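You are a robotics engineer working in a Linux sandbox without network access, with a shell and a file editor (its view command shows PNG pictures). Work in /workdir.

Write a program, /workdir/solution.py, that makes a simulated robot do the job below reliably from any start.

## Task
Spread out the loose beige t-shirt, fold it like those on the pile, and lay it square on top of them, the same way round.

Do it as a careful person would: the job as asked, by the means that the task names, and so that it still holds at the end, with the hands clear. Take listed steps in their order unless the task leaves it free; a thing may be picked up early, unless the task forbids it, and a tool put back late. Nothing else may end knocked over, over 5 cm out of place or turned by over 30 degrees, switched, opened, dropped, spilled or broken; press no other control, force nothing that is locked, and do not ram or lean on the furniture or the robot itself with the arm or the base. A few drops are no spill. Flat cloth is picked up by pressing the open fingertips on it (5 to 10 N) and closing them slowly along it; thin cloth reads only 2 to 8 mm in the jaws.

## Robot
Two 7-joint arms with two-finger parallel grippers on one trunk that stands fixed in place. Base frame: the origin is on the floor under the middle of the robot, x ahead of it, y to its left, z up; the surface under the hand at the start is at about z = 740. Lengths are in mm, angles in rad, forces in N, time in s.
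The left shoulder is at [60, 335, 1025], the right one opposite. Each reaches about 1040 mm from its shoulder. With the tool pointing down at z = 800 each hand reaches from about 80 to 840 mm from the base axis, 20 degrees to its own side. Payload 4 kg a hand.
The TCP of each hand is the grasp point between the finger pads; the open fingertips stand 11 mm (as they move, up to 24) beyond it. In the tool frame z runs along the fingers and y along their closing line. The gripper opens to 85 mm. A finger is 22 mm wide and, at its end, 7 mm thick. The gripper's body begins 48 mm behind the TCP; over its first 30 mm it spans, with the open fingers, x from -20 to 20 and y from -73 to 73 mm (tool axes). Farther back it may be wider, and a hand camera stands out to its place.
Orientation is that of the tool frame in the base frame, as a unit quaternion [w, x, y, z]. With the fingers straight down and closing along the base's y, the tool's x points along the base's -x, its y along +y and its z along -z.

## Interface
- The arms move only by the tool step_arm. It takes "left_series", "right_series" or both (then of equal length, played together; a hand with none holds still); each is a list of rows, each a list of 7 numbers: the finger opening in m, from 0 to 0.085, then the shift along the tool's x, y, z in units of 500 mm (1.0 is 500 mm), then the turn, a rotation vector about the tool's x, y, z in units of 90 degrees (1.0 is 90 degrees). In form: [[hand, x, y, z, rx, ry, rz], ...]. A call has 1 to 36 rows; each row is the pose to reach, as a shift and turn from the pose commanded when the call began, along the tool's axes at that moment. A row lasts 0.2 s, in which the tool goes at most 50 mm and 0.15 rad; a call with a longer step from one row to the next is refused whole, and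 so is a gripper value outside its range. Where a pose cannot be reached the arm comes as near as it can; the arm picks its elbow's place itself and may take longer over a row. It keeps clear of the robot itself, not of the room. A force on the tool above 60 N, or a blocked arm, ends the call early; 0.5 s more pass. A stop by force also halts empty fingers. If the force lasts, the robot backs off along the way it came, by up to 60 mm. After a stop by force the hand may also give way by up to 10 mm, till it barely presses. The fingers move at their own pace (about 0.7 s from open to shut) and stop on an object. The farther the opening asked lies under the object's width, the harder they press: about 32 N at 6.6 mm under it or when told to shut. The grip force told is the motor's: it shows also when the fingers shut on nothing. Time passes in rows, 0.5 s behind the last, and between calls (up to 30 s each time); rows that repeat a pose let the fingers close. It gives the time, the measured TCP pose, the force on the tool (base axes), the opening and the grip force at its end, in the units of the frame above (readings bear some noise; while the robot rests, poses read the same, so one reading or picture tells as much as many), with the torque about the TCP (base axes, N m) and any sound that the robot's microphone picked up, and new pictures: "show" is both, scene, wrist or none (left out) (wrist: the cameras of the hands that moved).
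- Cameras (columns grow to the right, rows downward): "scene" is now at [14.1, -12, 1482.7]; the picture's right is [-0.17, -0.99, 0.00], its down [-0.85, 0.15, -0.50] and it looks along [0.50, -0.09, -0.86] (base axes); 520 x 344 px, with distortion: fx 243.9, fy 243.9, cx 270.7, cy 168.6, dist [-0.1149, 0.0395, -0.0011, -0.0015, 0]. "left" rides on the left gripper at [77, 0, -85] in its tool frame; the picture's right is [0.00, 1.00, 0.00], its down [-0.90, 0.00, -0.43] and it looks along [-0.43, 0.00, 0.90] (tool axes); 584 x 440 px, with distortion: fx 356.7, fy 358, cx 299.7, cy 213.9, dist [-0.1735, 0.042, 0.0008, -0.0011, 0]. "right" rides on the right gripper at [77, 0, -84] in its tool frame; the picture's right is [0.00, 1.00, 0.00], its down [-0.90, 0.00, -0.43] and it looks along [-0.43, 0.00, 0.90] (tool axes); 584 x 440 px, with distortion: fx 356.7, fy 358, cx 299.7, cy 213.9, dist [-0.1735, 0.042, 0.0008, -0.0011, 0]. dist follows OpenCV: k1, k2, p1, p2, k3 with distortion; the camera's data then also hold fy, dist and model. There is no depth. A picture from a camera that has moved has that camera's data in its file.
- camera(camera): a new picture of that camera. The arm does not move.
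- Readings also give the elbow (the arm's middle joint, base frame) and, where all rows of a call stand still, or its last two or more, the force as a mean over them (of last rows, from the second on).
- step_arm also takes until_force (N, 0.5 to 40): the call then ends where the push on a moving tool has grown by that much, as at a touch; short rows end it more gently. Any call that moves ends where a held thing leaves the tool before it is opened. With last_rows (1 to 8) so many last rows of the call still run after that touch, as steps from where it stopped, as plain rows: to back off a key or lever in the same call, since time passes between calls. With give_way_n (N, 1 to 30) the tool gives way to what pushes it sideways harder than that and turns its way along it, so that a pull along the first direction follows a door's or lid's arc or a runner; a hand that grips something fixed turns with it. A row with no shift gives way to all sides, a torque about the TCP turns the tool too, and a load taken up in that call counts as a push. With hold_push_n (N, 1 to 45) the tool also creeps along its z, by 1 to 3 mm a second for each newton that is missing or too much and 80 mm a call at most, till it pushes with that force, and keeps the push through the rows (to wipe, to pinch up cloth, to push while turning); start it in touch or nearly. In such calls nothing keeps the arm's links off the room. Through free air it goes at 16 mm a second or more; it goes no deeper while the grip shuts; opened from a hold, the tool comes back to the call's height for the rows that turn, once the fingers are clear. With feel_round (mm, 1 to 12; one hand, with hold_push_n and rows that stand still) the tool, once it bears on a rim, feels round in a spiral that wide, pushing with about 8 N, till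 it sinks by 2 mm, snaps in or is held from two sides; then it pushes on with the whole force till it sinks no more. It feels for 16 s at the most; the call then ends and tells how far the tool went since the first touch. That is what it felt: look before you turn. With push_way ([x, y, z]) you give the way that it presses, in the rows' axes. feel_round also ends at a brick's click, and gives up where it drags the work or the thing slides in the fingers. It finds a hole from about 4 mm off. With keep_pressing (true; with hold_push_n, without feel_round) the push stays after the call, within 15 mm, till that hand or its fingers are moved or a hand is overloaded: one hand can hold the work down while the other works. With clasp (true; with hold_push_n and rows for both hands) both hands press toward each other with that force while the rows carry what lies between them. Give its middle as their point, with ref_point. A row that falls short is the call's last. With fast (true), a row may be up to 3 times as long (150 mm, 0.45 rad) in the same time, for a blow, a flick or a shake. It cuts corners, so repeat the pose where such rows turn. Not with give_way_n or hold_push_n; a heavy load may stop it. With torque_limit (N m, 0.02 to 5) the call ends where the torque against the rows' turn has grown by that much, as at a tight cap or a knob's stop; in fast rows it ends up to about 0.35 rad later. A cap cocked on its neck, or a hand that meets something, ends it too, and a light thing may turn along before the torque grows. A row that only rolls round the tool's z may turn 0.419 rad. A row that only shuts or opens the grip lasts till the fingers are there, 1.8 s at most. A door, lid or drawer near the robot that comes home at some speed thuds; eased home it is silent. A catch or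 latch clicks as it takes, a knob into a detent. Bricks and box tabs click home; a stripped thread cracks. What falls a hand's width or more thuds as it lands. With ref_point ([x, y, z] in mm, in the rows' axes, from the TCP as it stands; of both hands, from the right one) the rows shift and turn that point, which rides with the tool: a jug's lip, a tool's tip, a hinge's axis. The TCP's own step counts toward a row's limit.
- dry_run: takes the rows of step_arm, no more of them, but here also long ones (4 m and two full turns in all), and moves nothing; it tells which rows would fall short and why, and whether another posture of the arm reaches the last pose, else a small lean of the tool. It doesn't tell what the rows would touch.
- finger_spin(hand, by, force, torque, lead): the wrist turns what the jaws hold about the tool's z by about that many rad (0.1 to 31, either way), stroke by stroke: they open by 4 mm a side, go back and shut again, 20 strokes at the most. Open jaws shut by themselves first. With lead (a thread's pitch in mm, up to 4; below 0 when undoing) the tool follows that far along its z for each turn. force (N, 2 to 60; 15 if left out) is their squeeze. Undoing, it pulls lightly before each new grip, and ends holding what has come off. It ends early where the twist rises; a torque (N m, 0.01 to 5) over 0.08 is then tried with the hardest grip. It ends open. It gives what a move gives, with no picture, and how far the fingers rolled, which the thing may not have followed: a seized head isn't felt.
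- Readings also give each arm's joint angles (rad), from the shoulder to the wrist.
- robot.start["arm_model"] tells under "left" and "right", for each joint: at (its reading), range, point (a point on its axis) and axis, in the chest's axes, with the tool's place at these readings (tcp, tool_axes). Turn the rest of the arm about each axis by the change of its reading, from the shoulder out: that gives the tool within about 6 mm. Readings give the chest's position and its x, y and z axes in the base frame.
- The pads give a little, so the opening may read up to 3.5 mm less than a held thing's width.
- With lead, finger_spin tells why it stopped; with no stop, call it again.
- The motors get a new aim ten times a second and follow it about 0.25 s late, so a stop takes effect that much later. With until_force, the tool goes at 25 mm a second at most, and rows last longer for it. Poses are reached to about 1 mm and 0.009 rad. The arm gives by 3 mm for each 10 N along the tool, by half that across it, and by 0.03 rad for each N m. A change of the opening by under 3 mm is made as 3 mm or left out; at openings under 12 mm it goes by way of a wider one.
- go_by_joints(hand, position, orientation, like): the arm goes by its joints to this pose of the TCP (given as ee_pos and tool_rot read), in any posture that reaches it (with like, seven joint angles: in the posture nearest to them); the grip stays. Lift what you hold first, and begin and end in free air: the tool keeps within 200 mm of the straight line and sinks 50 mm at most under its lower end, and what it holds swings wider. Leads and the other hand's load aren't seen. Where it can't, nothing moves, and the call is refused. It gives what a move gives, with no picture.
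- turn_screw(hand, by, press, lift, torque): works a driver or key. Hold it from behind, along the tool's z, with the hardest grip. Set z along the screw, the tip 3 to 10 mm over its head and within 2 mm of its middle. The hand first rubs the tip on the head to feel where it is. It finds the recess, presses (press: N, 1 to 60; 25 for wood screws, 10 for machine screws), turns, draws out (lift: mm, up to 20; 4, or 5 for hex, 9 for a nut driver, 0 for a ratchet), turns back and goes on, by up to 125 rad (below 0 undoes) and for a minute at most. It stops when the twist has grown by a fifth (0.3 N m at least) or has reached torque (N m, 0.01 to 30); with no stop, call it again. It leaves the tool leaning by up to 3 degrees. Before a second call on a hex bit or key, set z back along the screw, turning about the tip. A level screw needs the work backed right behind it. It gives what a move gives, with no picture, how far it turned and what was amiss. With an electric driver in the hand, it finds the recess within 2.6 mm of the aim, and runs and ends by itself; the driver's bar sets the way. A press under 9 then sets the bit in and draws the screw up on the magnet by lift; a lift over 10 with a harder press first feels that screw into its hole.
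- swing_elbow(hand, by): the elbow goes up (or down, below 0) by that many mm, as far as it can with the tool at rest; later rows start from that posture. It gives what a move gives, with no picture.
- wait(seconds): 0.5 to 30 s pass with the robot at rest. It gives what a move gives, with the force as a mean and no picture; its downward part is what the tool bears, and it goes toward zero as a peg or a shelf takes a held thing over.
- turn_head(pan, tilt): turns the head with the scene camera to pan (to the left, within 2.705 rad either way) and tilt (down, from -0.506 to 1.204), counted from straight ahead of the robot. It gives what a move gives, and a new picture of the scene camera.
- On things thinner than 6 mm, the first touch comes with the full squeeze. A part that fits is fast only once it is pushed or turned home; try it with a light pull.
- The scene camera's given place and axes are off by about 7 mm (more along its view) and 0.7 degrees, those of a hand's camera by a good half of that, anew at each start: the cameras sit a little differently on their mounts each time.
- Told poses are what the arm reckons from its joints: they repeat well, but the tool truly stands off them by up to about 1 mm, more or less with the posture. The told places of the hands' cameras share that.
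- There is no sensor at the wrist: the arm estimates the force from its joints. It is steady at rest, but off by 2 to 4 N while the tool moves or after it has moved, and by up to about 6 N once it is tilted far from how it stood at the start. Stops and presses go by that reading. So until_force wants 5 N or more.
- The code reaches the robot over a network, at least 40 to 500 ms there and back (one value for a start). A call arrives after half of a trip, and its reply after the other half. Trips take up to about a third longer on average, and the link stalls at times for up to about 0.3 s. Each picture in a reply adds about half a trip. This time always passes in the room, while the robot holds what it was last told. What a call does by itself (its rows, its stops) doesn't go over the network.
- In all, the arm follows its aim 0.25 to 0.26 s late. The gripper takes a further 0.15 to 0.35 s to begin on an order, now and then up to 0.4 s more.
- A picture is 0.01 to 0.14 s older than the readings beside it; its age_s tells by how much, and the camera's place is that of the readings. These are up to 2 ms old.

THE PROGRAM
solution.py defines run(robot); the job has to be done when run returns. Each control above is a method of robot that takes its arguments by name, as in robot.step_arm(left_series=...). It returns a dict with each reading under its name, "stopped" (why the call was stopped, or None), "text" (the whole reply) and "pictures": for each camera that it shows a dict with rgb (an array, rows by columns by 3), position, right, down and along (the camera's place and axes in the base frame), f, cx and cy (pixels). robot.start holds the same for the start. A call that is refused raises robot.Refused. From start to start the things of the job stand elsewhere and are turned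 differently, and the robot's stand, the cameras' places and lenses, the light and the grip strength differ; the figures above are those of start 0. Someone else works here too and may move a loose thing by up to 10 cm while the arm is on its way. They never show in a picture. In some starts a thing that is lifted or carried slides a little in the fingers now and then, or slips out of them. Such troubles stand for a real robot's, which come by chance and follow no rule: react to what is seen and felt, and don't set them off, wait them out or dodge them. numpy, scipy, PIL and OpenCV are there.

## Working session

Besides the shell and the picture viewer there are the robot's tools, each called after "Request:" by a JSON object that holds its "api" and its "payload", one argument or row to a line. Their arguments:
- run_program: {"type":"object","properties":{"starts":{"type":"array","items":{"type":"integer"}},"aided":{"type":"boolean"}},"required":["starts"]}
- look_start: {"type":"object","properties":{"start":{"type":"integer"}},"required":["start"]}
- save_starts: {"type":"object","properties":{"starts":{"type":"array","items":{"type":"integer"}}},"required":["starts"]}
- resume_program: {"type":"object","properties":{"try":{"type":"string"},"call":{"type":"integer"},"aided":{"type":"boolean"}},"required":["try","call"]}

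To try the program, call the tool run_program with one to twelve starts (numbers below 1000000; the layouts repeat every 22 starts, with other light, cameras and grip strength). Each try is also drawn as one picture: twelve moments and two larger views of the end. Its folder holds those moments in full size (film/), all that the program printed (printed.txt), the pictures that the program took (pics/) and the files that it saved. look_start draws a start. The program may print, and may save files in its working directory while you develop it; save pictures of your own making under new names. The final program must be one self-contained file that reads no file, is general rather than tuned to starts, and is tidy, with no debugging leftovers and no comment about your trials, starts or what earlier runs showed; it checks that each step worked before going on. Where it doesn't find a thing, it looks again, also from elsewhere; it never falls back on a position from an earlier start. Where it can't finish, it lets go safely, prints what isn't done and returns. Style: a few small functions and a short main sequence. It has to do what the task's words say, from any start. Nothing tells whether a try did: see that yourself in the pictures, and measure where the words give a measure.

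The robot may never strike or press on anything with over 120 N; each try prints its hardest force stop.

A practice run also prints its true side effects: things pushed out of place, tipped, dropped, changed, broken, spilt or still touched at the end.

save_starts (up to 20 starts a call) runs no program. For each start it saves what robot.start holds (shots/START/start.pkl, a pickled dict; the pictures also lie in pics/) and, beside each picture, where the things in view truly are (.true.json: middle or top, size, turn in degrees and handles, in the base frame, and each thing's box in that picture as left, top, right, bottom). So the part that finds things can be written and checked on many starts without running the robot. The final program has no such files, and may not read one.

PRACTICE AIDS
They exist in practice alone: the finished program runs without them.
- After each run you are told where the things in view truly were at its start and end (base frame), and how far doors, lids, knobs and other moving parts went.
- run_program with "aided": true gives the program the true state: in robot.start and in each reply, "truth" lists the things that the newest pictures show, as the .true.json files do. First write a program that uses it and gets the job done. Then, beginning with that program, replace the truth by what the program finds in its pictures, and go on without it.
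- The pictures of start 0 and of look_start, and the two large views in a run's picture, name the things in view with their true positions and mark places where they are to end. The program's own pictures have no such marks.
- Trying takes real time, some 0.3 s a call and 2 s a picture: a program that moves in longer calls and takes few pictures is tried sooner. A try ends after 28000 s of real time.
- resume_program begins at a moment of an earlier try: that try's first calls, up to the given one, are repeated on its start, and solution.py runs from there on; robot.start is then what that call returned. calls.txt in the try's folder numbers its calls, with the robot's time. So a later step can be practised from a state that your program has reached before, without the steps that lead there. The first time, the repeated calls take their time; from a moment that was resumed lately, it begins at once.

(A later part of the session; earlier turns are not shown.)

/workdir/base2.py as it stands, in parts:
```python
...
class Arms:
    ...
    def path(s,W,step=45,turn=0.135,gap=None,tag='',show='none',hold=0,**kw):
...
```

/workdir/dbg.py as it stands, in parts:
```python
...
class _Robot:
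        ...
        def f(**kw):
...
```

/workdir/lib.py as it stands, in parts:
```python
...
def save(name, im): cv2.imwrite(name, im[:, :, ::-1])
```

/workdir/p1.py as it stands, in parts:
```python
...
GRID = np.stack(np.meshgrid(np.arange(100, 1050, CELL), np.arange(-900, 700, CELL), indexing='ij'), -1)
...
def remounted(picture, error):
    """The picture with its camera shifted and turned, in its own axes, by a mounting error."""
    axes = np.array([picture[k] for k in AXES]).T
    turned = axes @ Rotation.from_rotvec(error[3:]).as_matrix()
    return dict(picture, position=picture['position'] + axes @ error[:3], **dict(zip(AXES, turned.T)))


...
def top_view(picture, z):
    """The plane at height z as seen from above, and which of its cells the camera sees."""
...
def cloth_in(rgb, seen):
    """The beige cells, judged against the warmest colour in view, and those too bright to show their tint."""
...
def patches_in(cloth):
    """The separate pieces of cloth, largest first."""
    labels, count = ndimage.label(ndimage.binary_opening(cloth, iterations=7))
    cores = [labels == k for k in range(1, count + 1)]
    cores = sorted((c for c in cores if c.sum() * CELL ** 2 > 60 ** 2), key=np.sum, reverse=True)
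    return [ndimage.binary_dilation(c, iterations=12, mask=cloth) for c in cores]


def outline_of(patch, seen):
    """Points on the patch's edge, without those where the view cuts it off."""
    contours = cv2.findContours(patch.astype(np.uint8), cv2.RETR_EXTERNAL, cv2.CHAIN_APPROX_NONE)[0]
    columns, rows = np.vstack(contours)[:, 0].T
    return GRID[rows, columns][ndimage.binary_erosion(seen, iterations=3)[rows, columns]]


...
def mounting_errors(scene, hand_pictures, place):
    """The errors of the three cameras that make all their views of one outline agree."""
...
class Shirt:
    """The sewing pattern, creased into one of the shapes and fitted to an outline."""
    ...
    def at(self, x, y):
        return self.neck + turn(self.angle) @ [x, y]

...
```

```bash
cd /workdir && cat p1.py p2.py dbg.py > solution.py && timeout 560 python mock.py 2>&1 | tail -15; cat dbg.py; cat v35.py; cat v35p.py; ls runs/046_start224 runs/046_start223 runs/046_start223/pics | head -80
```

```text
# ---- practice logging
import pickle as _pk, time as _tm, sys as _sys, traceback as _tb
_LOG=open('log.txt','w'); _PICS=[]
np.set_printoptions(precision=1,suppress=True,linewidth=200)
def _log(*a): print(*a,file=_LOG,flush=True)
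def _who():
    f=_sys._getframe(2); n=[]
    while f and f.f_code.co_name not in('run','_main'): n.append(f.f_code.co_name); f=f.f_back
    n=[x for x in n if x not in('call','follow','go','<dictcomp>','<genexpr>','<listcomp>','_shirt','_follow','fold_and_pile')][::-1]; return '.'.join(n)
class _Robot:
    def __init__(s,r): s._r=r; s.start=r.start; s.Refused=r.Refused; s.n=0
    def __getattr__(s,name):
        def f(**kw):
            t0=_tm.time(); tag=_who()
            try: o=getattr(s._r,name)(**kw)
            except s.Refused as e: _log('REFUSED',tag,e); raise
            s.n+=1
            if 'left_ee_pos' in o:
                keep=[l for l in o['text'].split('\n') if 'reach' in l or 'short' in l or 'slid' in l or 'sound' in l]
                _log(f"[{s.n}] {tag} t={o['t']} real={_tm.time()-t0:.0f}",*[f"{h[0]}:{np.round(o[h+'_ee_pos']).astype(int).tolist()} F{np.round(o[h+'_force']).astype(int).tolist()} g{o[h+'_finger_gap']} J{np.round(o.get(h+'_joint angles',[0]*7),1)[[0,2,4,6]].tolist()}" for h in HANDS],o['stopped'] or '',*keep)
            if o.get('pictures'): _PICS.append({'t':o.get('t'),'pictures':o['pictures'],'truth':o.get('truth'),'tag':tag,'n':s.n})
            return o
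        return f
_oshirt=Bench.shirt
def _shirt(b):
    s=_oshirt(b); _PICS[-1]['tag']=s.shape; _PICS[-1]['errors']=b.errors
    _log('SEE',s.shape,round(s.misfit,1),s.neck,round(s.angle,1),{k:round(float(v[1])) for k,v in s.creases.items()},'far',b.far_edge,'top',b.top,'pile',b.pile.middle(),b.pile.size(),round(b.pile.angle,1))
    for t in _PICS[-1]['truth'] or []:
        if 'own_corners' in t: _log('   truth',np.int_(t['own_corners']).tolist(),t['neck'],t['lies_open'],t['top_z'])
    return s
Bench.shirt=_shirt
_ofollow=Arms.follow
def _follow(a,paths,**o):
    if _sys._getframe(1).f_code.co_name=='carry': o['show']='scene'
    _ofollow(a,paths,**o)
Arms.follow=_follow
_osm=smooth_out
def smooth_out(arms,bench):
    arms.park(); bench.from_above(bench.pile.middle(), bench.top+20); _PICS[-1]['tag']='end'; _osm(arms,bench)
_main=run
def run(robot):
    try: _main(_Robot(robot))
    except Exception: _log('CRASH',_tb.format_exc())
    finally: _pk.dump(_PICS,open('log.pkl','wb'))
# end pictures of the experiments given by run numbers
import pickle,sys,glob,re
from lib import *
PILES=[[469, -594], [419, -444], [419, -494], [469, -494], [419, -494], [419, -494], [419, -494], [419, -494], [419, -494], [419, -394], [419, -494], [469, -594], [419, -494], [419, -544], [419, -544], [419, -394], [419, -494], [419, -494], [469, -594], [419, -494], [419, -544], [419, -494]]
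ims=[]; rel=(-230,230,-200,200); res=1.1
for run in sys.argv[2:]:
  for r in sorted(glob.glob(f'runs/{int(run):03d}_*')):
    k=int(r.split('start')[-1]); c=PILES[k%22]
    for l in pickle.load(open(r+'/log.pkl','rb')):
        if l['tag'] in('end','check_pile.from_above'):
            box=(c[0]+rel[0],c[0]+rel[1],c[1]+rel[2],c[1]+rel[3]); im=np.ascontiguousarray(ortho(l['pictures']['right'],797,box,res)[0])
            cv2.rectangle(im,(int((rel[3]-143)/res),int((rel[1]-186)/res)),(int((rel[3]+143)/res),int((rel[1]+186)/res)),(0,255,0))
            cv2.putText(im,f"{run} {k} {l.get('name','')}",(5,22),0,.6,(255,0,0),2); ims.append(im)
cols=int(sys.argv[1])
while len(ims)%cols: ims.append(np.zeros_like(ims[0]))
save('pics/s.png',np.vstack([np.hstack(ims[i:i+cols]) for i in range(0,len(ims),cols)]))
PILES=[[469, -594], [419, -444], [419, -494], [469, -494], [419, -494], [419, -494], [419, -494], [419, -494], [419, -494], [419, -394], [419, -494], [469, -594], [419, -494], [419, -544], [419, -544], [419, -394], [419, -494], [419, -494], [469, -594], [419, -494], [419, -544], [419, -494]]
runs/046_start223:
calls.txt
film
film.png
log.pkl
log.txt
pics
printed.txt
solution.py

runs/046_start223/pics:
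000_left.json
000_left.png
000_right.json
000_right.png
000_scene.json
000_scene.png
005_scene.json
005_scene.png
006_left.json
006_left.png
006_right.json
006_right.png
007_left.json
007_left.png
007_right.json
007_right.png
009_left.json
009_left.png
009_right.json
009_right.png
016_scene.json
016_scene.png
017_scene.json
017_scene.png
018_right.json
018_right.png
022_scene.json
022_scene.png
023_scene.json
023_scene.png
034_scene.json
034_scene.png
035_scene.json
035_scene.png
046_scene.json
046_scene.png
047_scene.json
047_scene.png
056_left.json
056_left.png
072_scene.json
072_scene.png
073_scene.json
073_scene.png
083_scene.json
083_scene.png
085_scene.json
085_scene.png
100_scene.json
100_scene.png
102_scene.json
102_scene.png
116_scene.json
116_scene.png
117_scene.json
117_scene.png
131_scene.json
131_scene.png
132_right.json
132_right.png
133_right.json
133_right.png
134_scene.json
134_scene.png
140_scene.json
140_scene.png
141_scene.json
141_scene.png
149_right.jsonls: cannot access 'runs/046_start224': No such file or directory
```

```bash
cd /workdir && cat mock.py; tail -5 /tmp/m/log.txt | cut -c1-220; grep -c . /tmp/m/log.txt; grep -n "CRASH\|Error" /tmp/m/log.txt; ls runs/x046_224 runs/x046_224/pics; cat runs/046_start223/pics/018_right.json; cat v38.py; cat v31.py
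```

```text
# kinematic stand-in: checks row limits and python errors; draws its pictures from logged scene pictures
import pickle,sys,os,numpy as np,cv2
from scipy.spatial.transform import Rotation as R
import lib
ld=lambda r:[l for l in pickle.load(open(f'/workdir/runs/{r}/log.pkl','rb')) if l['pictures']]
A=ld('016_start5'); B=ld('018_start5'); sc=lambda L,t,i=0:[l for l in L if l['tag']==t and 'scene' in l['pictures']][i]['pictures']['scene']
SEQ=[sc(A,'head')]*3+[sc(A,'dragged'),sc(A,'sleeve'),sc(A,'unfolded'),sc(A,'spread'),sc(A,'folded'),sc(A,'folded',1),sc(B,'half'),sc(B,'end')]
W=[l for l in A if 'right' in l['pictures']][0]['pictures']['right']
class Robot:
    class Refused(Exception): pass
    def __init__(s):
        s.p={'left':np.array([524,146,994.]),'right':np.array([464,-282,1026.])}; s.q={h:R.from_quat([0,1,0,0]) for h in s.p}; s.g={h:85 for h in s.p}; s.i=-1; s.t=0; s.start=s.o([])
    def wrist(s,h):
        q=s.q[h]; P=dict(W,position=s.p[h]+q.apply([77,0,-85]),right=q.apply([0,1,0]),down=q.apply([-.903,0,-.43]),along=q.apply([-.43,0,.903]),dist=[0]*5)
        v,u=np.mgrid[:440,:584]; d=((u-P['cx'])/P['f'])[...,None]*P['right']+((v-P['cy'])/P['fy'])[...,None]*P['down']+P['along']
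        z=768 if s.p[h][1]<-300 else 746; X=P['position']+d*((z-P['position'][2])/np.minimum(d[...,2:],-.01)); S=SEQ[s.i]; a,b=lib.project(S,X)
        return dict(P,rgb=cv2.remap(S['rgb'],a.astype('f4'),b.astype('f4'),cv2.INTER_LINEAR))
    def o(s,cams):
        o={'t':round(s.t,1),'text':'','stopped':None,'pictures':{c:SEQ[s.i] if c=='scene' else s.wrist(c) for c in cams}}
        for h in s.p: o|={h+'_ee_pos':s.p[h].tolist(),h+'_tool_rot':np.roll(s.q[h].as_quat(),1).tolist(),h+'_force':[0,0,0],h+'_finger_gap':s.g[h]}
        return o
    def step_arm(s,show='none',**kw):
        import json; json.dumps(kw); H=[h for h in s.p if h+'_series' in kw]; assert len({len(kw[h+'_series']) for h in H})==1
        for h in H:
            rows=np.array(kw[h+'_series'],float); assert 1<=len(rows)<=36 and (rows[:,0]>=0).all() and (rows[:,0]<=.085).all()
            X=np.vstack([[0,0,0],rows[:,1:4]*500]); Q=R.from_rotvec(np.vstack([[0,0,0],rows[:,4:]*np.pi/2]))
            assert np.linalg.norm(np.diff(X,axis=0),axis=1).max()<=50 and (Q[:-1].inv()*Q[1:]).magnitude().max()<=.15,('long row',h)
            s.p[h]=s.p[h]+s.q[h].apply(X[-1]); s.q[h]=s.q[h]*Q[-1]; s.g[h]=rows[-1,0]*1000 or (4 if 'hold_push_n' in kw or s.g[h]==4 else 0)
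        s.t+=.2*len(rows)+.6
        return s.o({'none':[],'scene':['scene'],'wrist':H,'both':['scene']+H}[show])
    def go_by_joints(s,hand,position,orientation,like): s.p[hand]=np.array(position); s.q[hand]=R.from_quat(np.roll(orientation,-1)); return s.o([])
    def turn_head(s,pan,tilt): s.i=min(s.i+1,len(SEQ)-1); return s.o(['scene'])
    def camera(s,camera): return {'pictures':s.o([camera])['pictures']}
os.makedirs('/tmp/m',exist_ok=True); os.chdir('/tmp/m'); sys.path.insert(0,'/workdir')
import solution; solution.run(Robot())
[169] check_pile.from_above t=272.8 real=0 l:[560, 480, 1120] F[0, 0, 0] g30.0 J[0, 0, 0, 0] r:[362, -497, 1288] F[0, 0, 0] g0 J[0, 0, 0, 0] 
[170] let_go.release.grip t=273.6 real=0 l:[560, 480, 1120] F[0, 0, 0] g30.0 J[0, 0, 0, 0] r:[362, -497, 1288] F[0, 0, 0] g40.0 J[0, 0, 0, 0] 
[171] let_go.release.shift t=274.6 real=0 l:[560, 480, 1120] F[0, 0, 0] g30.0 J[0, 0, 0, 0] r:[362, -497, 1348] F[0, 0, 0] g40.0 J[0, 0, 0, 0] 
[172] let_go.park t=276.8 real=0 l:[560, 480, 1120] F[0, 0, 0] g30.0 J[0, 0, 0, 0] r:[560, -480, 1120] F[0, 0, 0] g40.0 J[0, 0, 0, 0] 
[173] let_go.park.unfurl t=276.8 real=0 l:[560, 480, 1120] F[0, 0, 0] g30.0 J[0, 0, 0, 0] r:[560, -480, 1120] F[0, 0, 0] g40.0 J[0, 0, 0, 0] 
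180
runs/x046_224:
calls.txt
film
film.png
log.pkl
log.txt
pics
printed.txt
solution.py

runs/x046_224/pics:
000_left.json
000_left.png
000_right.json
000_right.png
000_scene.json
000_scene.png
005_scene.json
005_scene.png
006_left.json
006_left.png
006_right.json
006_right.png
007_left.json
007_left.png
007_right.json
007_right.png
009_left.json
009_left.png
009_right.json
009_right.png
016_scene.json
016_scene.png
{"position": [455.7, -504.8, 1370.9], "right": [-0.0009, -1.0, 0.0006], "down": [-0.9844, 0.001, 0.176], "along": [-0.176, -0.0005, -0.9844], "f": 356.7, "cx": 299.7, "cy": 213.9, "fy": 358.0, "dist": [-0.1735, 0.042, 0.0008, -0.0011, 0], "model": "radial", "age_s": 0.021}# stress test: the same pictures brighter, darker, bluer, redder
import pickle,glob,sys,numpy as np,importlib,warnings
warnings.simplefilter('ignore')
from multiprocessing import Pool
from scipy.spatial import cKDTree
import p1_046 as old
new=importlib.import_module(sys.argv[1])
from v35p import PILES
V={'same':(None,0),'dark':(115,0),'b245':(245,0),'b270':(270,0),'b300':(300,0),'blue':(150,6),'blue240':(240,8),'red':(180,75)}
def prep(p,c): return dict(p,camera=c,**{k:np.array(p[k],float) for k in('position',)+old.AXES})
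def one(r):
    L=pickle.load(open(r+'/log.pkl','rb')); k=int(r.split('start')[-1]); pile=np.array(PILES[k%22],float); out=[]
    for l in L:
        tag=l['tag']
        if tag.startswith(('lay_on_pile.carry','end')) or 'approach' in tag: continue
        for c,p in l['pictures'].items():
            p=prep(p,c); rgb,seen=old.top_view(p,746); P=old.patches_in(old.cloth_in(rgb,seen))
            if not P: continue
            m=np.median(rgb[P[0]],0); place=old.GRID[P[0]].mean(0)
            if 'from_above' in tag: place=p['position'][:2]-[0,0]; place[0]-=0
            if m[0]>245: continue
            try: o=old.outline_near(p,place,746)
            except old.Trouble: continue
            for n,(b,w) in V.items():
                g=np.ones(3)
                if b: g=g*b/m[1]; d=(w-(m[0]-m[2])*g[1])/2 if w else 0; g=g+[d/m[0],0,-d/m[2]]
                q=dict(p,rgb=np.clip(p['rgb']*g,0,255).astype('u1'))
                try:
                    if c=='scene':
                        a,s=new.top_view(q,746); Q=new.patches_in(new.cloth_in(a,s)); u=new.outline_of(Q[0],s)
                        if len(P)>1 and tag.startswith('survey') and np.linalg.norm(old.GRID[Q[1]].mean(0)-pile)>40: u=u+500
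                        if tag.startswith('survey') and abs(new.far_edge_of_table(q,place)-old.far_edge_of_table(p,place))>6: u=u+1000
                    else: u=new.outline_near(q,place,746)
                    e=max(np.percentile(cKDTree(o).query(u)[0],95),np.percentile(cKDTree(u).query(o)[0],95))
                except Exception as x: e=9999
                out.append((c,n,e,k,tag,l['n']))
    return out
if __name__=='__main__':
    R=sum(Pool(2).map(one,sorted(glob.glob(sys.argv[2]))),[])
    for c in('scene','left','right'):
        for n in V:
            S=[x for x in R if x[0]==c and x[1]==n]; e=np.array([x[2] for x in S])
            print(c,n,len(S),'median %.1f'%np.median(e),'>8:',(e>8).sum(),[(x[3],x[4][:18],x[5],round(x[2])) for x in sorted(S,key=lambda x:-x[2])[:3] if x[2]>8])
# final edges against the pile's true box (positive = beyond it), and the size on the table before
import pickle,sys,glob,re,numpy as np
from p1 import *
PILES=[[469, -594], [419, -444], [419, -494], [469, -494], [419, -494], [419, -494], [419, -494], [419, -494], [419, -494], [419, -394], [419, -494], [469, -594], [419, -494], [419, -544], [419, -544], [419, -394], [419, -494], [419, -494], [469, -594], [419, -494], [419, -544], [419, -494]]
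for run in sys.argv[1:]:
  A=[]
  for r in sorted(glob.glob(f'runs/{int(run):03d}_*'),key=lambda s:int(s.split('start')[-1])):
    k=int(r.split('start')[-1]); L=pickle.load(open(r+'/log.pkl','rb')); c=np.array(PILES[k%22],float)
    E=[l['errors'] for l in L if 'errors' in l]
    get=lambda l:remounted(dict(l['pictures']['right'],camera='right',**{q:np.array(l['pictures']['right'][q],float) for q in ('position',)+AXES}),E[-1]['right'])
    F=[l for l in L if l['tag']=='check_pile.from_above']; T=[l for l in L if l['tag']=='lay_on_pile.from_above']
    if not F: continue
    P=get(T[-1]); s=Shirt(outline_near(P,P['position'][:2],TABLE+12),'folded'); o=s.own(s.outline); before=np.ptp(o,axis=0)
    o=(outline_near(get(F[0]),c,790)-c)@turn(1)
    mid=o[np.abs(o[:,1])<100]; band=o[np.abs(o[:,0]+10)<140]
    v=[-np.median(mid[mid[:,0]<0,0])-186,o[:,0].max()-186,np.median(o[(np.abs(o[:,1])<35)&(o[:,0]>0),0])-165,np.median(band[band[:,1]>0,1])-143,-np.median(band[band[:,1]<0,1])-143,o[:,1].max()-143,-o[:,1].min()-143,*np.ptp(o,axis=0),*before]
    A.append(v); print(k,'near %4.0f peak %4.0f neck %4.0f | left %4.0f right %4.0f | max l %4.0f r %4.0f | size %4.0f %4.0f  table %4.0f %4.0f'%tuple(v))
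  print('run',run,'median',np.median(A,0).round())
```

```bash
cd /workdir && cat p1.py p2.py > solution.py && python -c "import ast;ast.parse(open('solution.py').read())" && cp p1.py p1_047.py && cp p2.py p2_047.py && wc -l solution.py
```

```text
773 solution.py
```

Request:
{"api": "run_program", "payload": {
  "starts": [230,231,232,233,234,235,236,237,238,239,240,241]
}}

```text
start 230: the program ran to its end; ended at 150 s after 60 calls; force stops 0; side effects: crew tee is still touched; picture: runs/047_start230/film.png
truly, at the start (base frame, mm): beige t-shirt middle [464.0, 48.0, 745.0], its own corners (two of the hem, then the upper outer ends) [[535.0, 375.0, 748.0], [689.0, -97.0, 742.0], [402.0, -107.0, 752.0], [578.0, 356.0, 741.0]], the middle of its top edge [644.0, -24.0, 742.0], 54% lying open; folded beige t-shirt middle [419.0, -494.0, 769.0], turned -89.0 degrees; folded beige t-shirt middle [436.0, -489.0, 749.0], turned -91.0 degrees
truly, at the end (base frame, mm): beige t-shirt middle [376.0, -41.0, 753.0], its own corners (two of the hem, then the upper outer ends) [[298.0, 47.0, 758.0], [164.0, -304.0, 739.0], [615.0, -239.0, 756.0], [256.0, 197.0, 747.0]], the middle of its top edge [539.0, 120.0, 742.0], 51% lying open; folded beige t-shirt middle [419.0, -494.0, 769.0], turned -89.0 degrees; blue laundry tote middle [695.0, 550.0, 782.0], turned 0.0 degrees; folded beige t-shirt middle [436.0, -489.0, 749.0], turned -91.0 degrees
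Not done: the shirt is not to be seen in a shape that I can work from

start 231: the program ran to its end; ended at 411 s after 155 calls; force stops 0; side effects: none; picture: runs/047_start231/film.png
truly, at the start (base frame, mm): beige t-shirt middle [466.0, -101.0, 745.0], its own corners (two of the hem, then the upper outer ends) [[487.0, 233.0, 748.0], [711.0, -210.0, 742.0], [429.0, -264.0, 752.0], [532.0, 220.0, 741.0]], the middle of its top edge [655.0, -145.0, 742.0], 54% lying open; folded beige t-shirt middle [469.0, -594.0, 769.0], turned -89.0 degrees; folded beige t-shirt middle [486.0, -589.0, 749.0], turned -91.0 degrees
truly, at the end (base frame, mm): beige t-shirt middle [455.0, -599.0, 793.0], its own corners (two of the hem, then the upper outer ends) [[581.0, -530.0, 781.0], [576.0, -636.0, 781.0], [541.0, -544.0, 801.0], [532.0, -657.0, 792.0]], the middle of its top edge [633.0, -594.0, 781.0], 28% lying open; folded beige t-shirt middle [469.0, -594.0, 769.0], turned -89.0 degrees; folded beige t-shirt middle [486.0, -589.0, 749.0], turned -91.0 degrees; blue laundry tote middle [745.0, 450.0, 782.0], turned 0.0 degrees

start 232: the program ran to its end; ended at 397 s after 154 calls; force stops 0; side effects: none; picture: runs/047_start232/film.png
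truly, at the start (base frame, mm): beige t-shirt middle [475.0, 16.0, 745.0], its own corners (two of the hem, then the upper outer ends) [[498.0, 350.0, 748.0], [719.0, -95.0, 742.0], [436.0, -146.0, 752.0], [543.0, 337.0, 741.0]], the middle of its top edge [663.0, -29.0, 742.0], 54% lying open; folded beige t-shirt middle [419.0, -494.0, 769.0], turned -89.0 degrees; folded beige t-shirt middle [436.0, -489.0, 749.0], turned -91.0 degrees
truly, at the end (base frame, mm): beige t-shirt middle [408.0, -503.0, 792.0], its own corners (two of the hem, then the upper outer ends) [[522.0, -447.0, 781.0], [518.0, -549.0, 791.0], [488.0, -442.0, 797.0], [475.0, -533.0, 796.0]], the middle of its top edge [592.0, -512.0, 781.0], 29% lying open; folded beige t-shirt middle [419.0, -494.0, 769.0], turned -89.0 degrees; blue laundry tote middle [695.0, 550.0, 782.0], turned 0.0 degrees; folded beige t-shirt middle [436.0, -489.0, 749.0], turned -91.0 degrees

start 233: the program ran to its end; ended at 400 s after 154 calls; force stops 0; side effects: none; picture: runs/047_start233/film.png
truly, at the start (base frame, mm): beige t-shirt middle [508.0, -30.0, 745.0], its own corners (two of the hem, then the upper outer ends) [[510.0, 305.0, 748.0], [758.0, -125.0, 742.0], [480.0, -194.0, 752.0], [556.0, 295.0, 741.0]], the middle of its top edge [699.0, -63.0, 742.0], 54% lying open; folded beige t-shirt middle [419.0, -544.0, 769.0], turned -89.0 degrees; folded beige t-shirt middle [436.0, -539.0, 749.0], turned -91.0 degrees
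truly, at the end (base frame, mm): beige t-shirt middle [406.0, -539.0, 793.0], its own corners (two of the hem, then the upper outer ends) [[515.0, -457.0, 781.0], [508.0, -581.0, 781.0], [496.0, -494.0, 797.0], [480.0, -587.0, 798.0]], the middle of its top edge [573.0, -513.0, 781.0], 28% lying open; blue laundry tote middle [695.0, 500.0, 782.0], turned 0.0 degrees; folded beige t-shirt middle [419.0, -544.0, 769.0], turned -89.0 degrees; folded beige t-shirt middle [436.0, -539.0, 749.0], turned -91.0 degrees
Not done: the shirt is on the pile, but stands out by 31 mm

start 234: the program ran to its end; ended at 380 s after 154 calls; force stops 0; side effects: none; picture: runs/047_start234/film.png
truly, at the start (base frame, mm): beige t-shirt middle [476.0, -42.0, 745.0], its own corners (two of the hem, then the upper outer ends) [[471.0, 292.0, 748.0], [728.0, -133.0, 742.0], [451.0, -207.0, 752.0], [517.0, 283.0, 741.0]], the middle of its top edge [667.0, -72.0, 742.0], 54% lying open; folded beige t-shirt middle [419.0, -544.0, 769.0], turned -89.0 degrees; folded beige t-shirt middle [436.0, -539.0, 749.0], turned -91.0 degrees
truly, at the end (base frame, mm): beige t-shirt middle [412.0, -541.0, 791.0], its own corners (two of the hem, then the upper outer ends) [[529.0, -466.0, 783.0], [526.0, -592.0, 790.0], [493.0, -490.0, 791.0], [468.0, -602.0, 797.0]], the middle of its top edge [593.0, -520.0, 781.0], 29% lying open; blue laundry tote middle [695.0, 500.0, 782.0], turned 0.0 degrees; folded beige t-shirt middle [419.0, -544.0, 769.0], turned -89.0 degrees; folded beige t-shirt middle [436.0, -539.0, 749.0], turned -91.0 degrees

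start 235: the program ran to its end; ended at 390 s after 154 calls; force stops 0; side effects: none; picture: runs/047_start235/film.png
truly, at the start (base frame, mm): beige t-shirt middle [480.0, 132.0, 745.0], its own corners (two of the hem, then the upper outer ends) [[422.0, 461.0, 748.0], [744.0, 84.0, 742.0], [483.0, -35.0, 752.0], [468.0, 460.0, 741.0]], the middle of its top edge [674.0, 134.0, 742.0], 54% lying open; folded beige t-shirt middle [419.0, -394.0, 769.0], turned -89.0 degrees; folded beige t-shirt middle [436.0, -389.0, 749.0], turned -91.0 degrees; blue laundry tote middle [695.0, 650.0, 782.0], turned 0.0 degrees
truly, at the end (base frame, mm): beige t-shirt middle [400.0, -391.0, 792.0], its own corners (two of the hem, then the upper outer ends) [[521.0, -290.0, 786.0], [509.0, -429.0, 792.0], [499.0, -342.0, 793.0], [454.0, -442.0, 799.0]], the middle of its top edge [584.0, -383.0, 781.0], 30% lying open; folded beige t-shirt middle [419.0, -394.0, 769.0], turned -89.0 degrees; folded beige t-shirt middle [436.0, -389.0, 749.0], turned -91.0 degrees; blue laundry tote middle [695.0, 650.0, 782.0], turned 0.0 degrees

start 236: the program ran to its end; ended at 415 s after 154 calls; force stops 0; side effects: none; picture: runs/047_start236/film.png
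truly, at the start (base frame, mm): beige t-shirt middle [432.0, 19.0, 745.0], its own corners (two of the hem, then the upper outer ends) [[444.0, 353.0, 748.0], [679.0, -84.0, 742.0], [398.0, -145.0, 752.0], [489.0, 342.0, 741.0]], the middle of its top edge [621.0, -20.0, 742.0], 54% lying open; folded beige t-shirt middle [419.0, -494.0, 769.0], turned -89.0 degrees; folded beige t-shirt middle [436.0, -489.0, 749.0], turned -91.0 degrees
truly, at the end (base frame, mm): beige t-shirt middle [402.0, -494.0, 793.0], its own corners (two of the hem, then the upper outer ends) [[522.0, -429.0, 785.0], [503.0, -545.0, 792.0], [488.0, -425.0, 800.0], [470.0, -551.0, 802.0]], the middle of its top edge [583.0, -511.0, 781.0], 28% lying open; folded beige t-shirt middle [419.0, -494.0, 769.0], turned -89.0 degrees; blue laundry tote middle [695.0, 550.0, 782.0], turned 0.0 degrees; folded beige t-shirt middle [436.0, -489.0, 749.0], turned -91.0 degrees

start 237: the program ran to its end; ended at 376 s after 154 calls; force stops 0; side effects: none; picture: runs/047_start237/film.png
truly, at the start (base frame, mm): beige t-shirt middle [500.0, 26.0, 745.0], its own corners (two of the hem, then the upper outer ends) [[517.0, 360.0, 748.0], [746.0, -80.0, 742.0], [465.0, -137.0, 752.0], [562.0, 348.0, 741.0]], the middle of its top edge [689.0, -16.0, 742.0], 54% lying open; folded beige t-shirt middle [419.0, -494.0, 769.0], turned -89.0 degrees; folded beige t-shirt middle [436.0, -489.0, 749.0], turned -91.0 degrees
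truly, at the end (base frame, mm): beige t-shirt middle [405.0, -489.0, 792.0], its own corners (two of the hem, then the upper outer ends) [[535.0, -410.0, 783.0], [533.0, -532.0, 789.0], [486.0, -432.0, 793.0], [465.0, -543.0, 790.0]], the middle of its top edge [585.0, -468.0, 781.0], 29% lying open; folded beige t-shirt middle [419.0, -494.0, 769.0], turned -89.0 degrees; blue laundry tote middle [695.0, 550.0, 782.0], turned 0.0 degrees; folded beige t-shirt middle [436.0, -489.0, 749.0], turned -91.0 degrees

start 238: the program ran to its end; ended at 425 s after 163 calls; force stops 0; side effects: none; picture: runs/047_start238/film.png
truly, at the start (base frame, mm): beige t-shirt middle [490.0, -96.0, 745.0], its own corners (two of the hem, then the upper outer ends) [[515.0, 238.0, 748.0], [733.0, -208.0, 742.0], [450.0, -258.0, 752.0], [560.0, 225.0, 741.0]], the middle of its top edge [678.0, -142.0, 742.0], 54% lying open; folded beige t-shirt middle [469.0, -594.0, 769.0], turned -89.0 degrees; folded beige t-shirt middle [486.0, -589.0, 749.0], turned -91.0 degrees
truly, at the end (base frame, mm): beige t-shirt middle [447.0, -590.0, 792.0], its own corners (two of the hem, then the upper outer ends) [[572.0, -531.0, 784.0], [544.0, -655.0, 799.0], [538.0, -537.0, 801.0], [519.0, -654.0, 801.0]], the middle of its top edge [634.0, -594.0, 781.0], 29% lying open; folded beige t-shirt middle [469.0, -594.0, 769.0], turned -89.0 degrees; folded beige t-shirt middle [486.0, -589.0, 749.0], turned -91.0 degrees; blue laundry tote middle [745.0, 450.0, 782.0], turned 0.0 degrees

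start 239: the program ran to its end; ended at 393 s after 154 calls; force stops 0; side effects: none; picture: runs/047_start239/film.png
truly, at the start (base frame, mm): beige t-shirt middle [446.0, 62.0, 745.0], its own corners (two of the hem, then the upper outer ends) [[457.0, 396.0, 748.0], [693.0, -40.0, 742.0], [413.0, -102.0, 752.0], [502.0, 385.0, 741.0]], the middle of its top edge [635.0, 23.0, 742.0], 54% lying open; folded beige t-shirt middle [419.0, -494.0, 769.0], turned -89.0 degrees; folded beige t-shirt middle [436.0, -489.0, 749.0], turned -91.0 degrees
truly, at the end (base frame, mm): beige t-shirt middle [400.0, -487.0, 793.0], its own corners (two of the hem, then the upper outer ends) [[526.0, -416.0, 782.0], [509.0, -512.0, 795.0], [490.0, -434.0, 800.0], [482.0, -504.0, 792.0]], the middle of its top edge [578.0, -484.0, 781.0], 29% lying open; folded beige t-shirt middle [419.0, -494.0, 769.0], turned -89.0 degrees; blue laundry tote middle [695.0, 550.0, 782.0], turned 0.0 degrees; folded beige t-shirt middle [436.0, -489.0, 749.0], turned -91.0 degrees

start 240: the program ran to its end; ended at 419 s after 154 calls; force stops 0; side effects: none; picture: runs/047_start240/film.png
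truly, at the start (base frame, mm): beige t-shirt middle [491.0, -41.0, 745.0], its own corners (two of the hem, then the upper outer ends) [[486.0, 293.0, 748.0], [743.0, -131.0, 742.0], [466.0, -206.0, 752.0], [532.0, 284.0, 741.0]], the middle of its top edge [682.0, -70.0, 742.0], 54% lying open; folded beige t-shirt middle [419.0, -544.0, 769.0], turned -89.0 degrees; folded beige t-shirt middle [436.0, -539.0, 749.0], turned -91.0 degrees
truly, at the end (base frame, mm): beige t-shirt middle [409.0, -539.0, 792.0], its own corners (two of the hem, then the upper outer ends) [[540.0, -479.0, 784.0], [520.0, -583.0, 790.0], [499.0, -500.0, 795.0], [474.0, -602.0, 795.0]], the middle of its top edge [587.0, -531.0, 781.0], 29% lying open; blue laundry tote middle [695.0, 500.0, 782.0], turned 0.0 degrees; folded beige t-shirt middle [419.0, -544.0, 769.0], turned -89.0 degrees; folded beige t-shirt middle [436.0, -539.0, 749.0], turned -91.0 degrees

start 241: the program ran to its end; ended at 402 s after 154 calls; force stops 0; side effects: none; picture: runs/047_start241/film.png
truly, at the start (base frame, mm): beige t-shirt middle [448.0, 27.0, 745.0], its own corners (two of the hem, then the upper outer ends) [[490.0, 359.0, 748.0], [685.0, -98.0, 742.0], [400.0, -133.0, 752.0], [534.0, 343.0, 741.0]], the middle of its top edge [633.0, -29.0, 742.0], 54% lying open; folded beige t-shirt middle [419.0, -494.0, 769.0], turned -89.0 degrees; folded beige t-shirt middle [436.0, -489.0, 749.0], turned -91.0 degrees; blue laundry tote middle [695.0, 550.0, 782.0], turned 0.0 degrees
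truly, at the end (base frame, mm): beige t-shirt middle [407.0, -494.0, 792.0], its own corners (two of the hem, then the upper outer ends) [[538.0, -405.0, 784.0], [540.0, -538.0, 784.0], [496.0, -468.0, 803.0], [478.0, -537.0, 790.0]], the middle of its top edge [587.0, -502.0, 781.0], 28% lying open; folded beige t-shirt middle [418.0, -494.0, 769.0], turned -89.0 degrees; blue laundry tote middle [695.0, 550.0, 782.0], turned 0.0 degrees; folded beige t-shirt middle [436.0, -489.0, 749.0], turned -91.0 degrees
```

View /workdir/runs/047_start230/film.png

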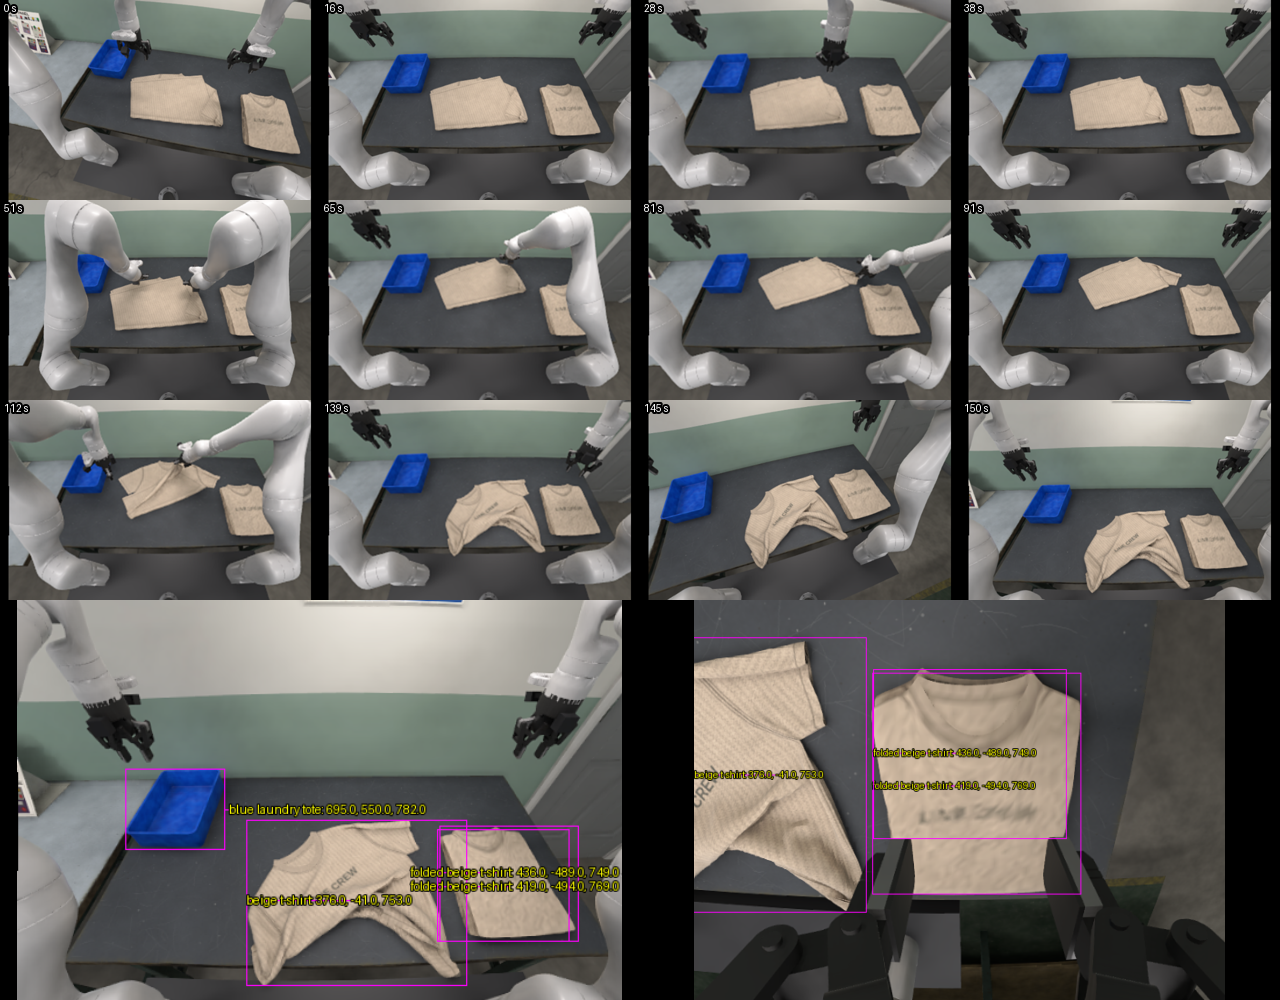

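```bash
cd /workdir && cat runs/047_start230/calls.txt | cut -c1-200; ls runs/047_start230/pics; cat runs/047_start230/printed.txt
```

```text
1 7.4 s go_by_joints
2 14.4 s go_by_joints
3 15.8 s turn_head
4 18.4 s step_arm
5 21.7 s step_arm
6 25.0 s step_arm
7 28.0 s step_arm
8 30.1 s go_by_joints
9 33.8 s step_arm
10 35.8 s go_by_joints
11 36.0 s camera
12 37.9 s turn_head
13 40.7 s step_arm
14 44.6 s step_arm
15 46.2 s go_by_joints
16 47.4 s turn_head
17 50.9 s step_arm
18 53.0 s step_arm
19 55.1 s step_arm
20 58.0 s step_arm
21 59.1 s step_arm
22 63.0 s step_arm
23 64.7 s go_by_joints
24 67.8 s step_arm
25 68.8 s go_by_joints
26 70.0 s turn_head
27 73.5 s step_arm
28 75.4 s step_arm
29 76.7 s step_arm
30 78.2 s step_arm
31 80.9 s step_arm
32 82.4 s step_arm
33 84.7 s step_arm
34 87.5 s step_arm
35 89.3 s go_by_joints
36 90.5 s turn_head
37 95.0 s step_arm
38 96.8 s step_arm
39 98.9 s step_arm
40 104.6 s step_arm
41 107.3 s step_arm
42 108.8 s step_arm
43 109.9 s step_arm
44 111.6 s step_arm
45 113.2 s step_arm
46 114.9 s step_arm
47 117.0 s step_arm
48 122.7 s step_arm
49 128.8 s step_arm
50 130.5 s step_arm
51 131.8 s step_arm
52 135.0 s step_arm
53 136.7 s step_arm
54 138.5 s go_by_joints
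55 140.2 s step_arm
56 141.7 s go_by_joints
57 142.9 s turn_head
58 145.1 s turn_head
59 147.4 s turn_head
60 149.6 s turn_head
000_left.json
000_left.png
000_right.json
000_right.png
000_scene.json
000_scene.png
005_scene.json
005_scene.png
006_left.json
006_left.png
006_right.json
006_right.png
007_left.json
007_left.png
007_right.json
007_right.png
009_left.json
009_left.png
009_right.json
009_right.png
016_scene.json
016_scene.png
017_scene.json
017_scene.png
018_right.json
018_right.png
022_scene.json
022_scene.png
023_scene.json
023_scene.png
034_scene.json
034_scene.png
035_scene.json
035_scene.png
046_scene.json
046_scene.png
047_scene.json
047_scene.png
055_left.json
055_left.png
072_scene.json
072_scene.png
073_scene.json
073_scene.png
074_scene.json
074_scene.png
075_scene.json
075_scene.png
Not done: the shirt is not to be seen in a shape that I can work from
```

```bash
cd /workdir && cat > rp.py <<'EOF'
# replay helpers for runs without a log
import json,glob,numpy as np,importlib,os
from PIL import Image
def pic(run,name):
    d=json.load(open(f'{run}/pics/{name}.json')); d['rgb']=np.array(Image.open(f'{run}/pics/{name}.png').convert('RGB')); d['camera']=name.split('_')[1]
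    for k in('position','right','down','along'): d[k]=np.array(d[k],float)
    return d
def names(run,cam=None):
    return sorted(os.path.basename(f)[:-4] for f in glob.glob(f'{run}/pics/*.png') if cam is None or f.endswith(cam+'.png'))
def errors(run,P):
    N=names(run); s=pic(run,[n for n in N if n.endswith('scene')][1]); H=[pic(run,n) for n in N if not n.endswith('scene') and not n.startswith('000')][:6]
    place=P.GRID[P.patches_in(P.cloth_in(*P.top_view(s,P.CLOTH)))[0]].mean(0)
    return P.mounting_errors(s,H,place)
EOF
cat > v39.py <<'EOF'
import sys,cv2,numpy as np,rp,p1 as P
from lib import save
run=sys.argv[1]; E=rp.errors(run,P); print({k:(v[:3].round(1),np.degrees(v[3:]).round(2)) for k,v in E.items()})
ims=[]
for n in sys.argv[2:]:
    p=rp.pic(run,n); p=P.remounted(p,E[p['camera']]); rgb,seen=P.top_view(p,P.CLOTH); c=P.cloth_in(rgb,seen); pa=P.patches_in(c)
    o=P.outline_of(pa[0],seen); S=sorted((P.Shirt(o,s) for s in P.SHAPES),key=lambda s:s.misfit+3*len(s.creases))
    print(n,[(s.shape,round(s.misfit,1),s.neck.round(),round(s.angle,1),{k:v.round(1).tolist() for k,v in s.creases.items()}) for s in S[:2]])
    im=np.ascontiguousarray(rgb.clip(0,255).astype('u1')); px=lambda q:np.int32(((q-P.GRID[0,0])/P.CELL)[...,::-1])
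    for q in px(o): im[q[1],q[0]]=(0,255,0)
    cv2.polylines(im,[px(np.array([S[0].at(*v) for v in pc])) for pc in S[0].pieces],True,(255,0,0),1)
    im=np.ascontiguousarray(im[::-1,::-1][60:,50:700]); cv2.putText(im,n,(5,20),0,.6,(255,255,0),2); ims.append(im)
while len(ims)%2: ims.append(ims[0]*0)
save('pics/s.png',np.vstack([np.hstack(ims[i:i+2]) for i in range(0,len(ims),2)]))
EOF
python v39.py runs/047_start230 017_scene 022_scene 034_scene 046_scene 055_left 072_scene
```

```text
{'scene': (array([ 1.6, 11.6,  3.7]), array([ 0.82, -0.29,  0.85])), 'left': (array([0.9, 1.4, 3. ]), array([ 0.11, -0.07, -0.17])), 'right': (array([-1.8,  0.5,  5.9]), array([ 0.02, -0.13,  0.27]))}
017_scene [('heaped', np.float64(3.7), array([642., -19.]), np.float64(-10.3), {'hem': [193.9, 334.4], 'sleeve': [-69.6, 168.0]}), ('hem up', np.float64(15.9), array([640.,  15.]), np.float64(-6.8), {'hem': [190.3, 333.0]})]
022_scene [('heaped', np.float64(3.7), array([642., -17.]), np.float64(-10.1), {'hem': [193.7, 334.6], 'sleeve': [-69.6, 169.0]}), ('hem up', np.float64(15.9), array([640.,  15.]), np.float64(-6.8), {'hem': [190.4, 333.2]})]
034_scene [('heaped', np.float64(4.0), array([820.,   3.]), np.float64(-0.4), {'hem': [193.3, 333.5], 'sleeve': [-71.1, 178.1]}), ('hem up', np.float64(15.6), array([814.,  35.]), np.float64(3.3), {'hem': [190.1, 332.5]})]
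046_scene [('hem up', np.float64(7.0), array([830., -28.]), np.float64(1.7), {'hem': [194.2, 330.2]}), ('heaped', np.float64(7.3), array([831., -28.]), np.float64(1.7), {'hem': [194.3, 330.0], 'sleeve': [-58.0, 217.0]})]
055_left [('flat', np.float64(3.0), array([822., -15.]), np.float64(1.8), {'end': [180.0, 640.0]}), ('heaped', np.float64(4.0), array([854.,  -1.]), np.float64(9.5), {'hem': [193.0, 320.8], 'sleeve': [-70.0, 172.0]})]
072_scene [('left folded', np.float64(33.4), array([ 616., -266.]), np.float64(-67.9), {'left': [90.3, 90.0], 'end': [180.2, 595.0]}), ('heaped', np.float64(36.1), array([529., -88.]), np.float64(-0.9), {'hem': [183.8, 290.0], 'sleeve': [-82.0, 170.7]})]
```

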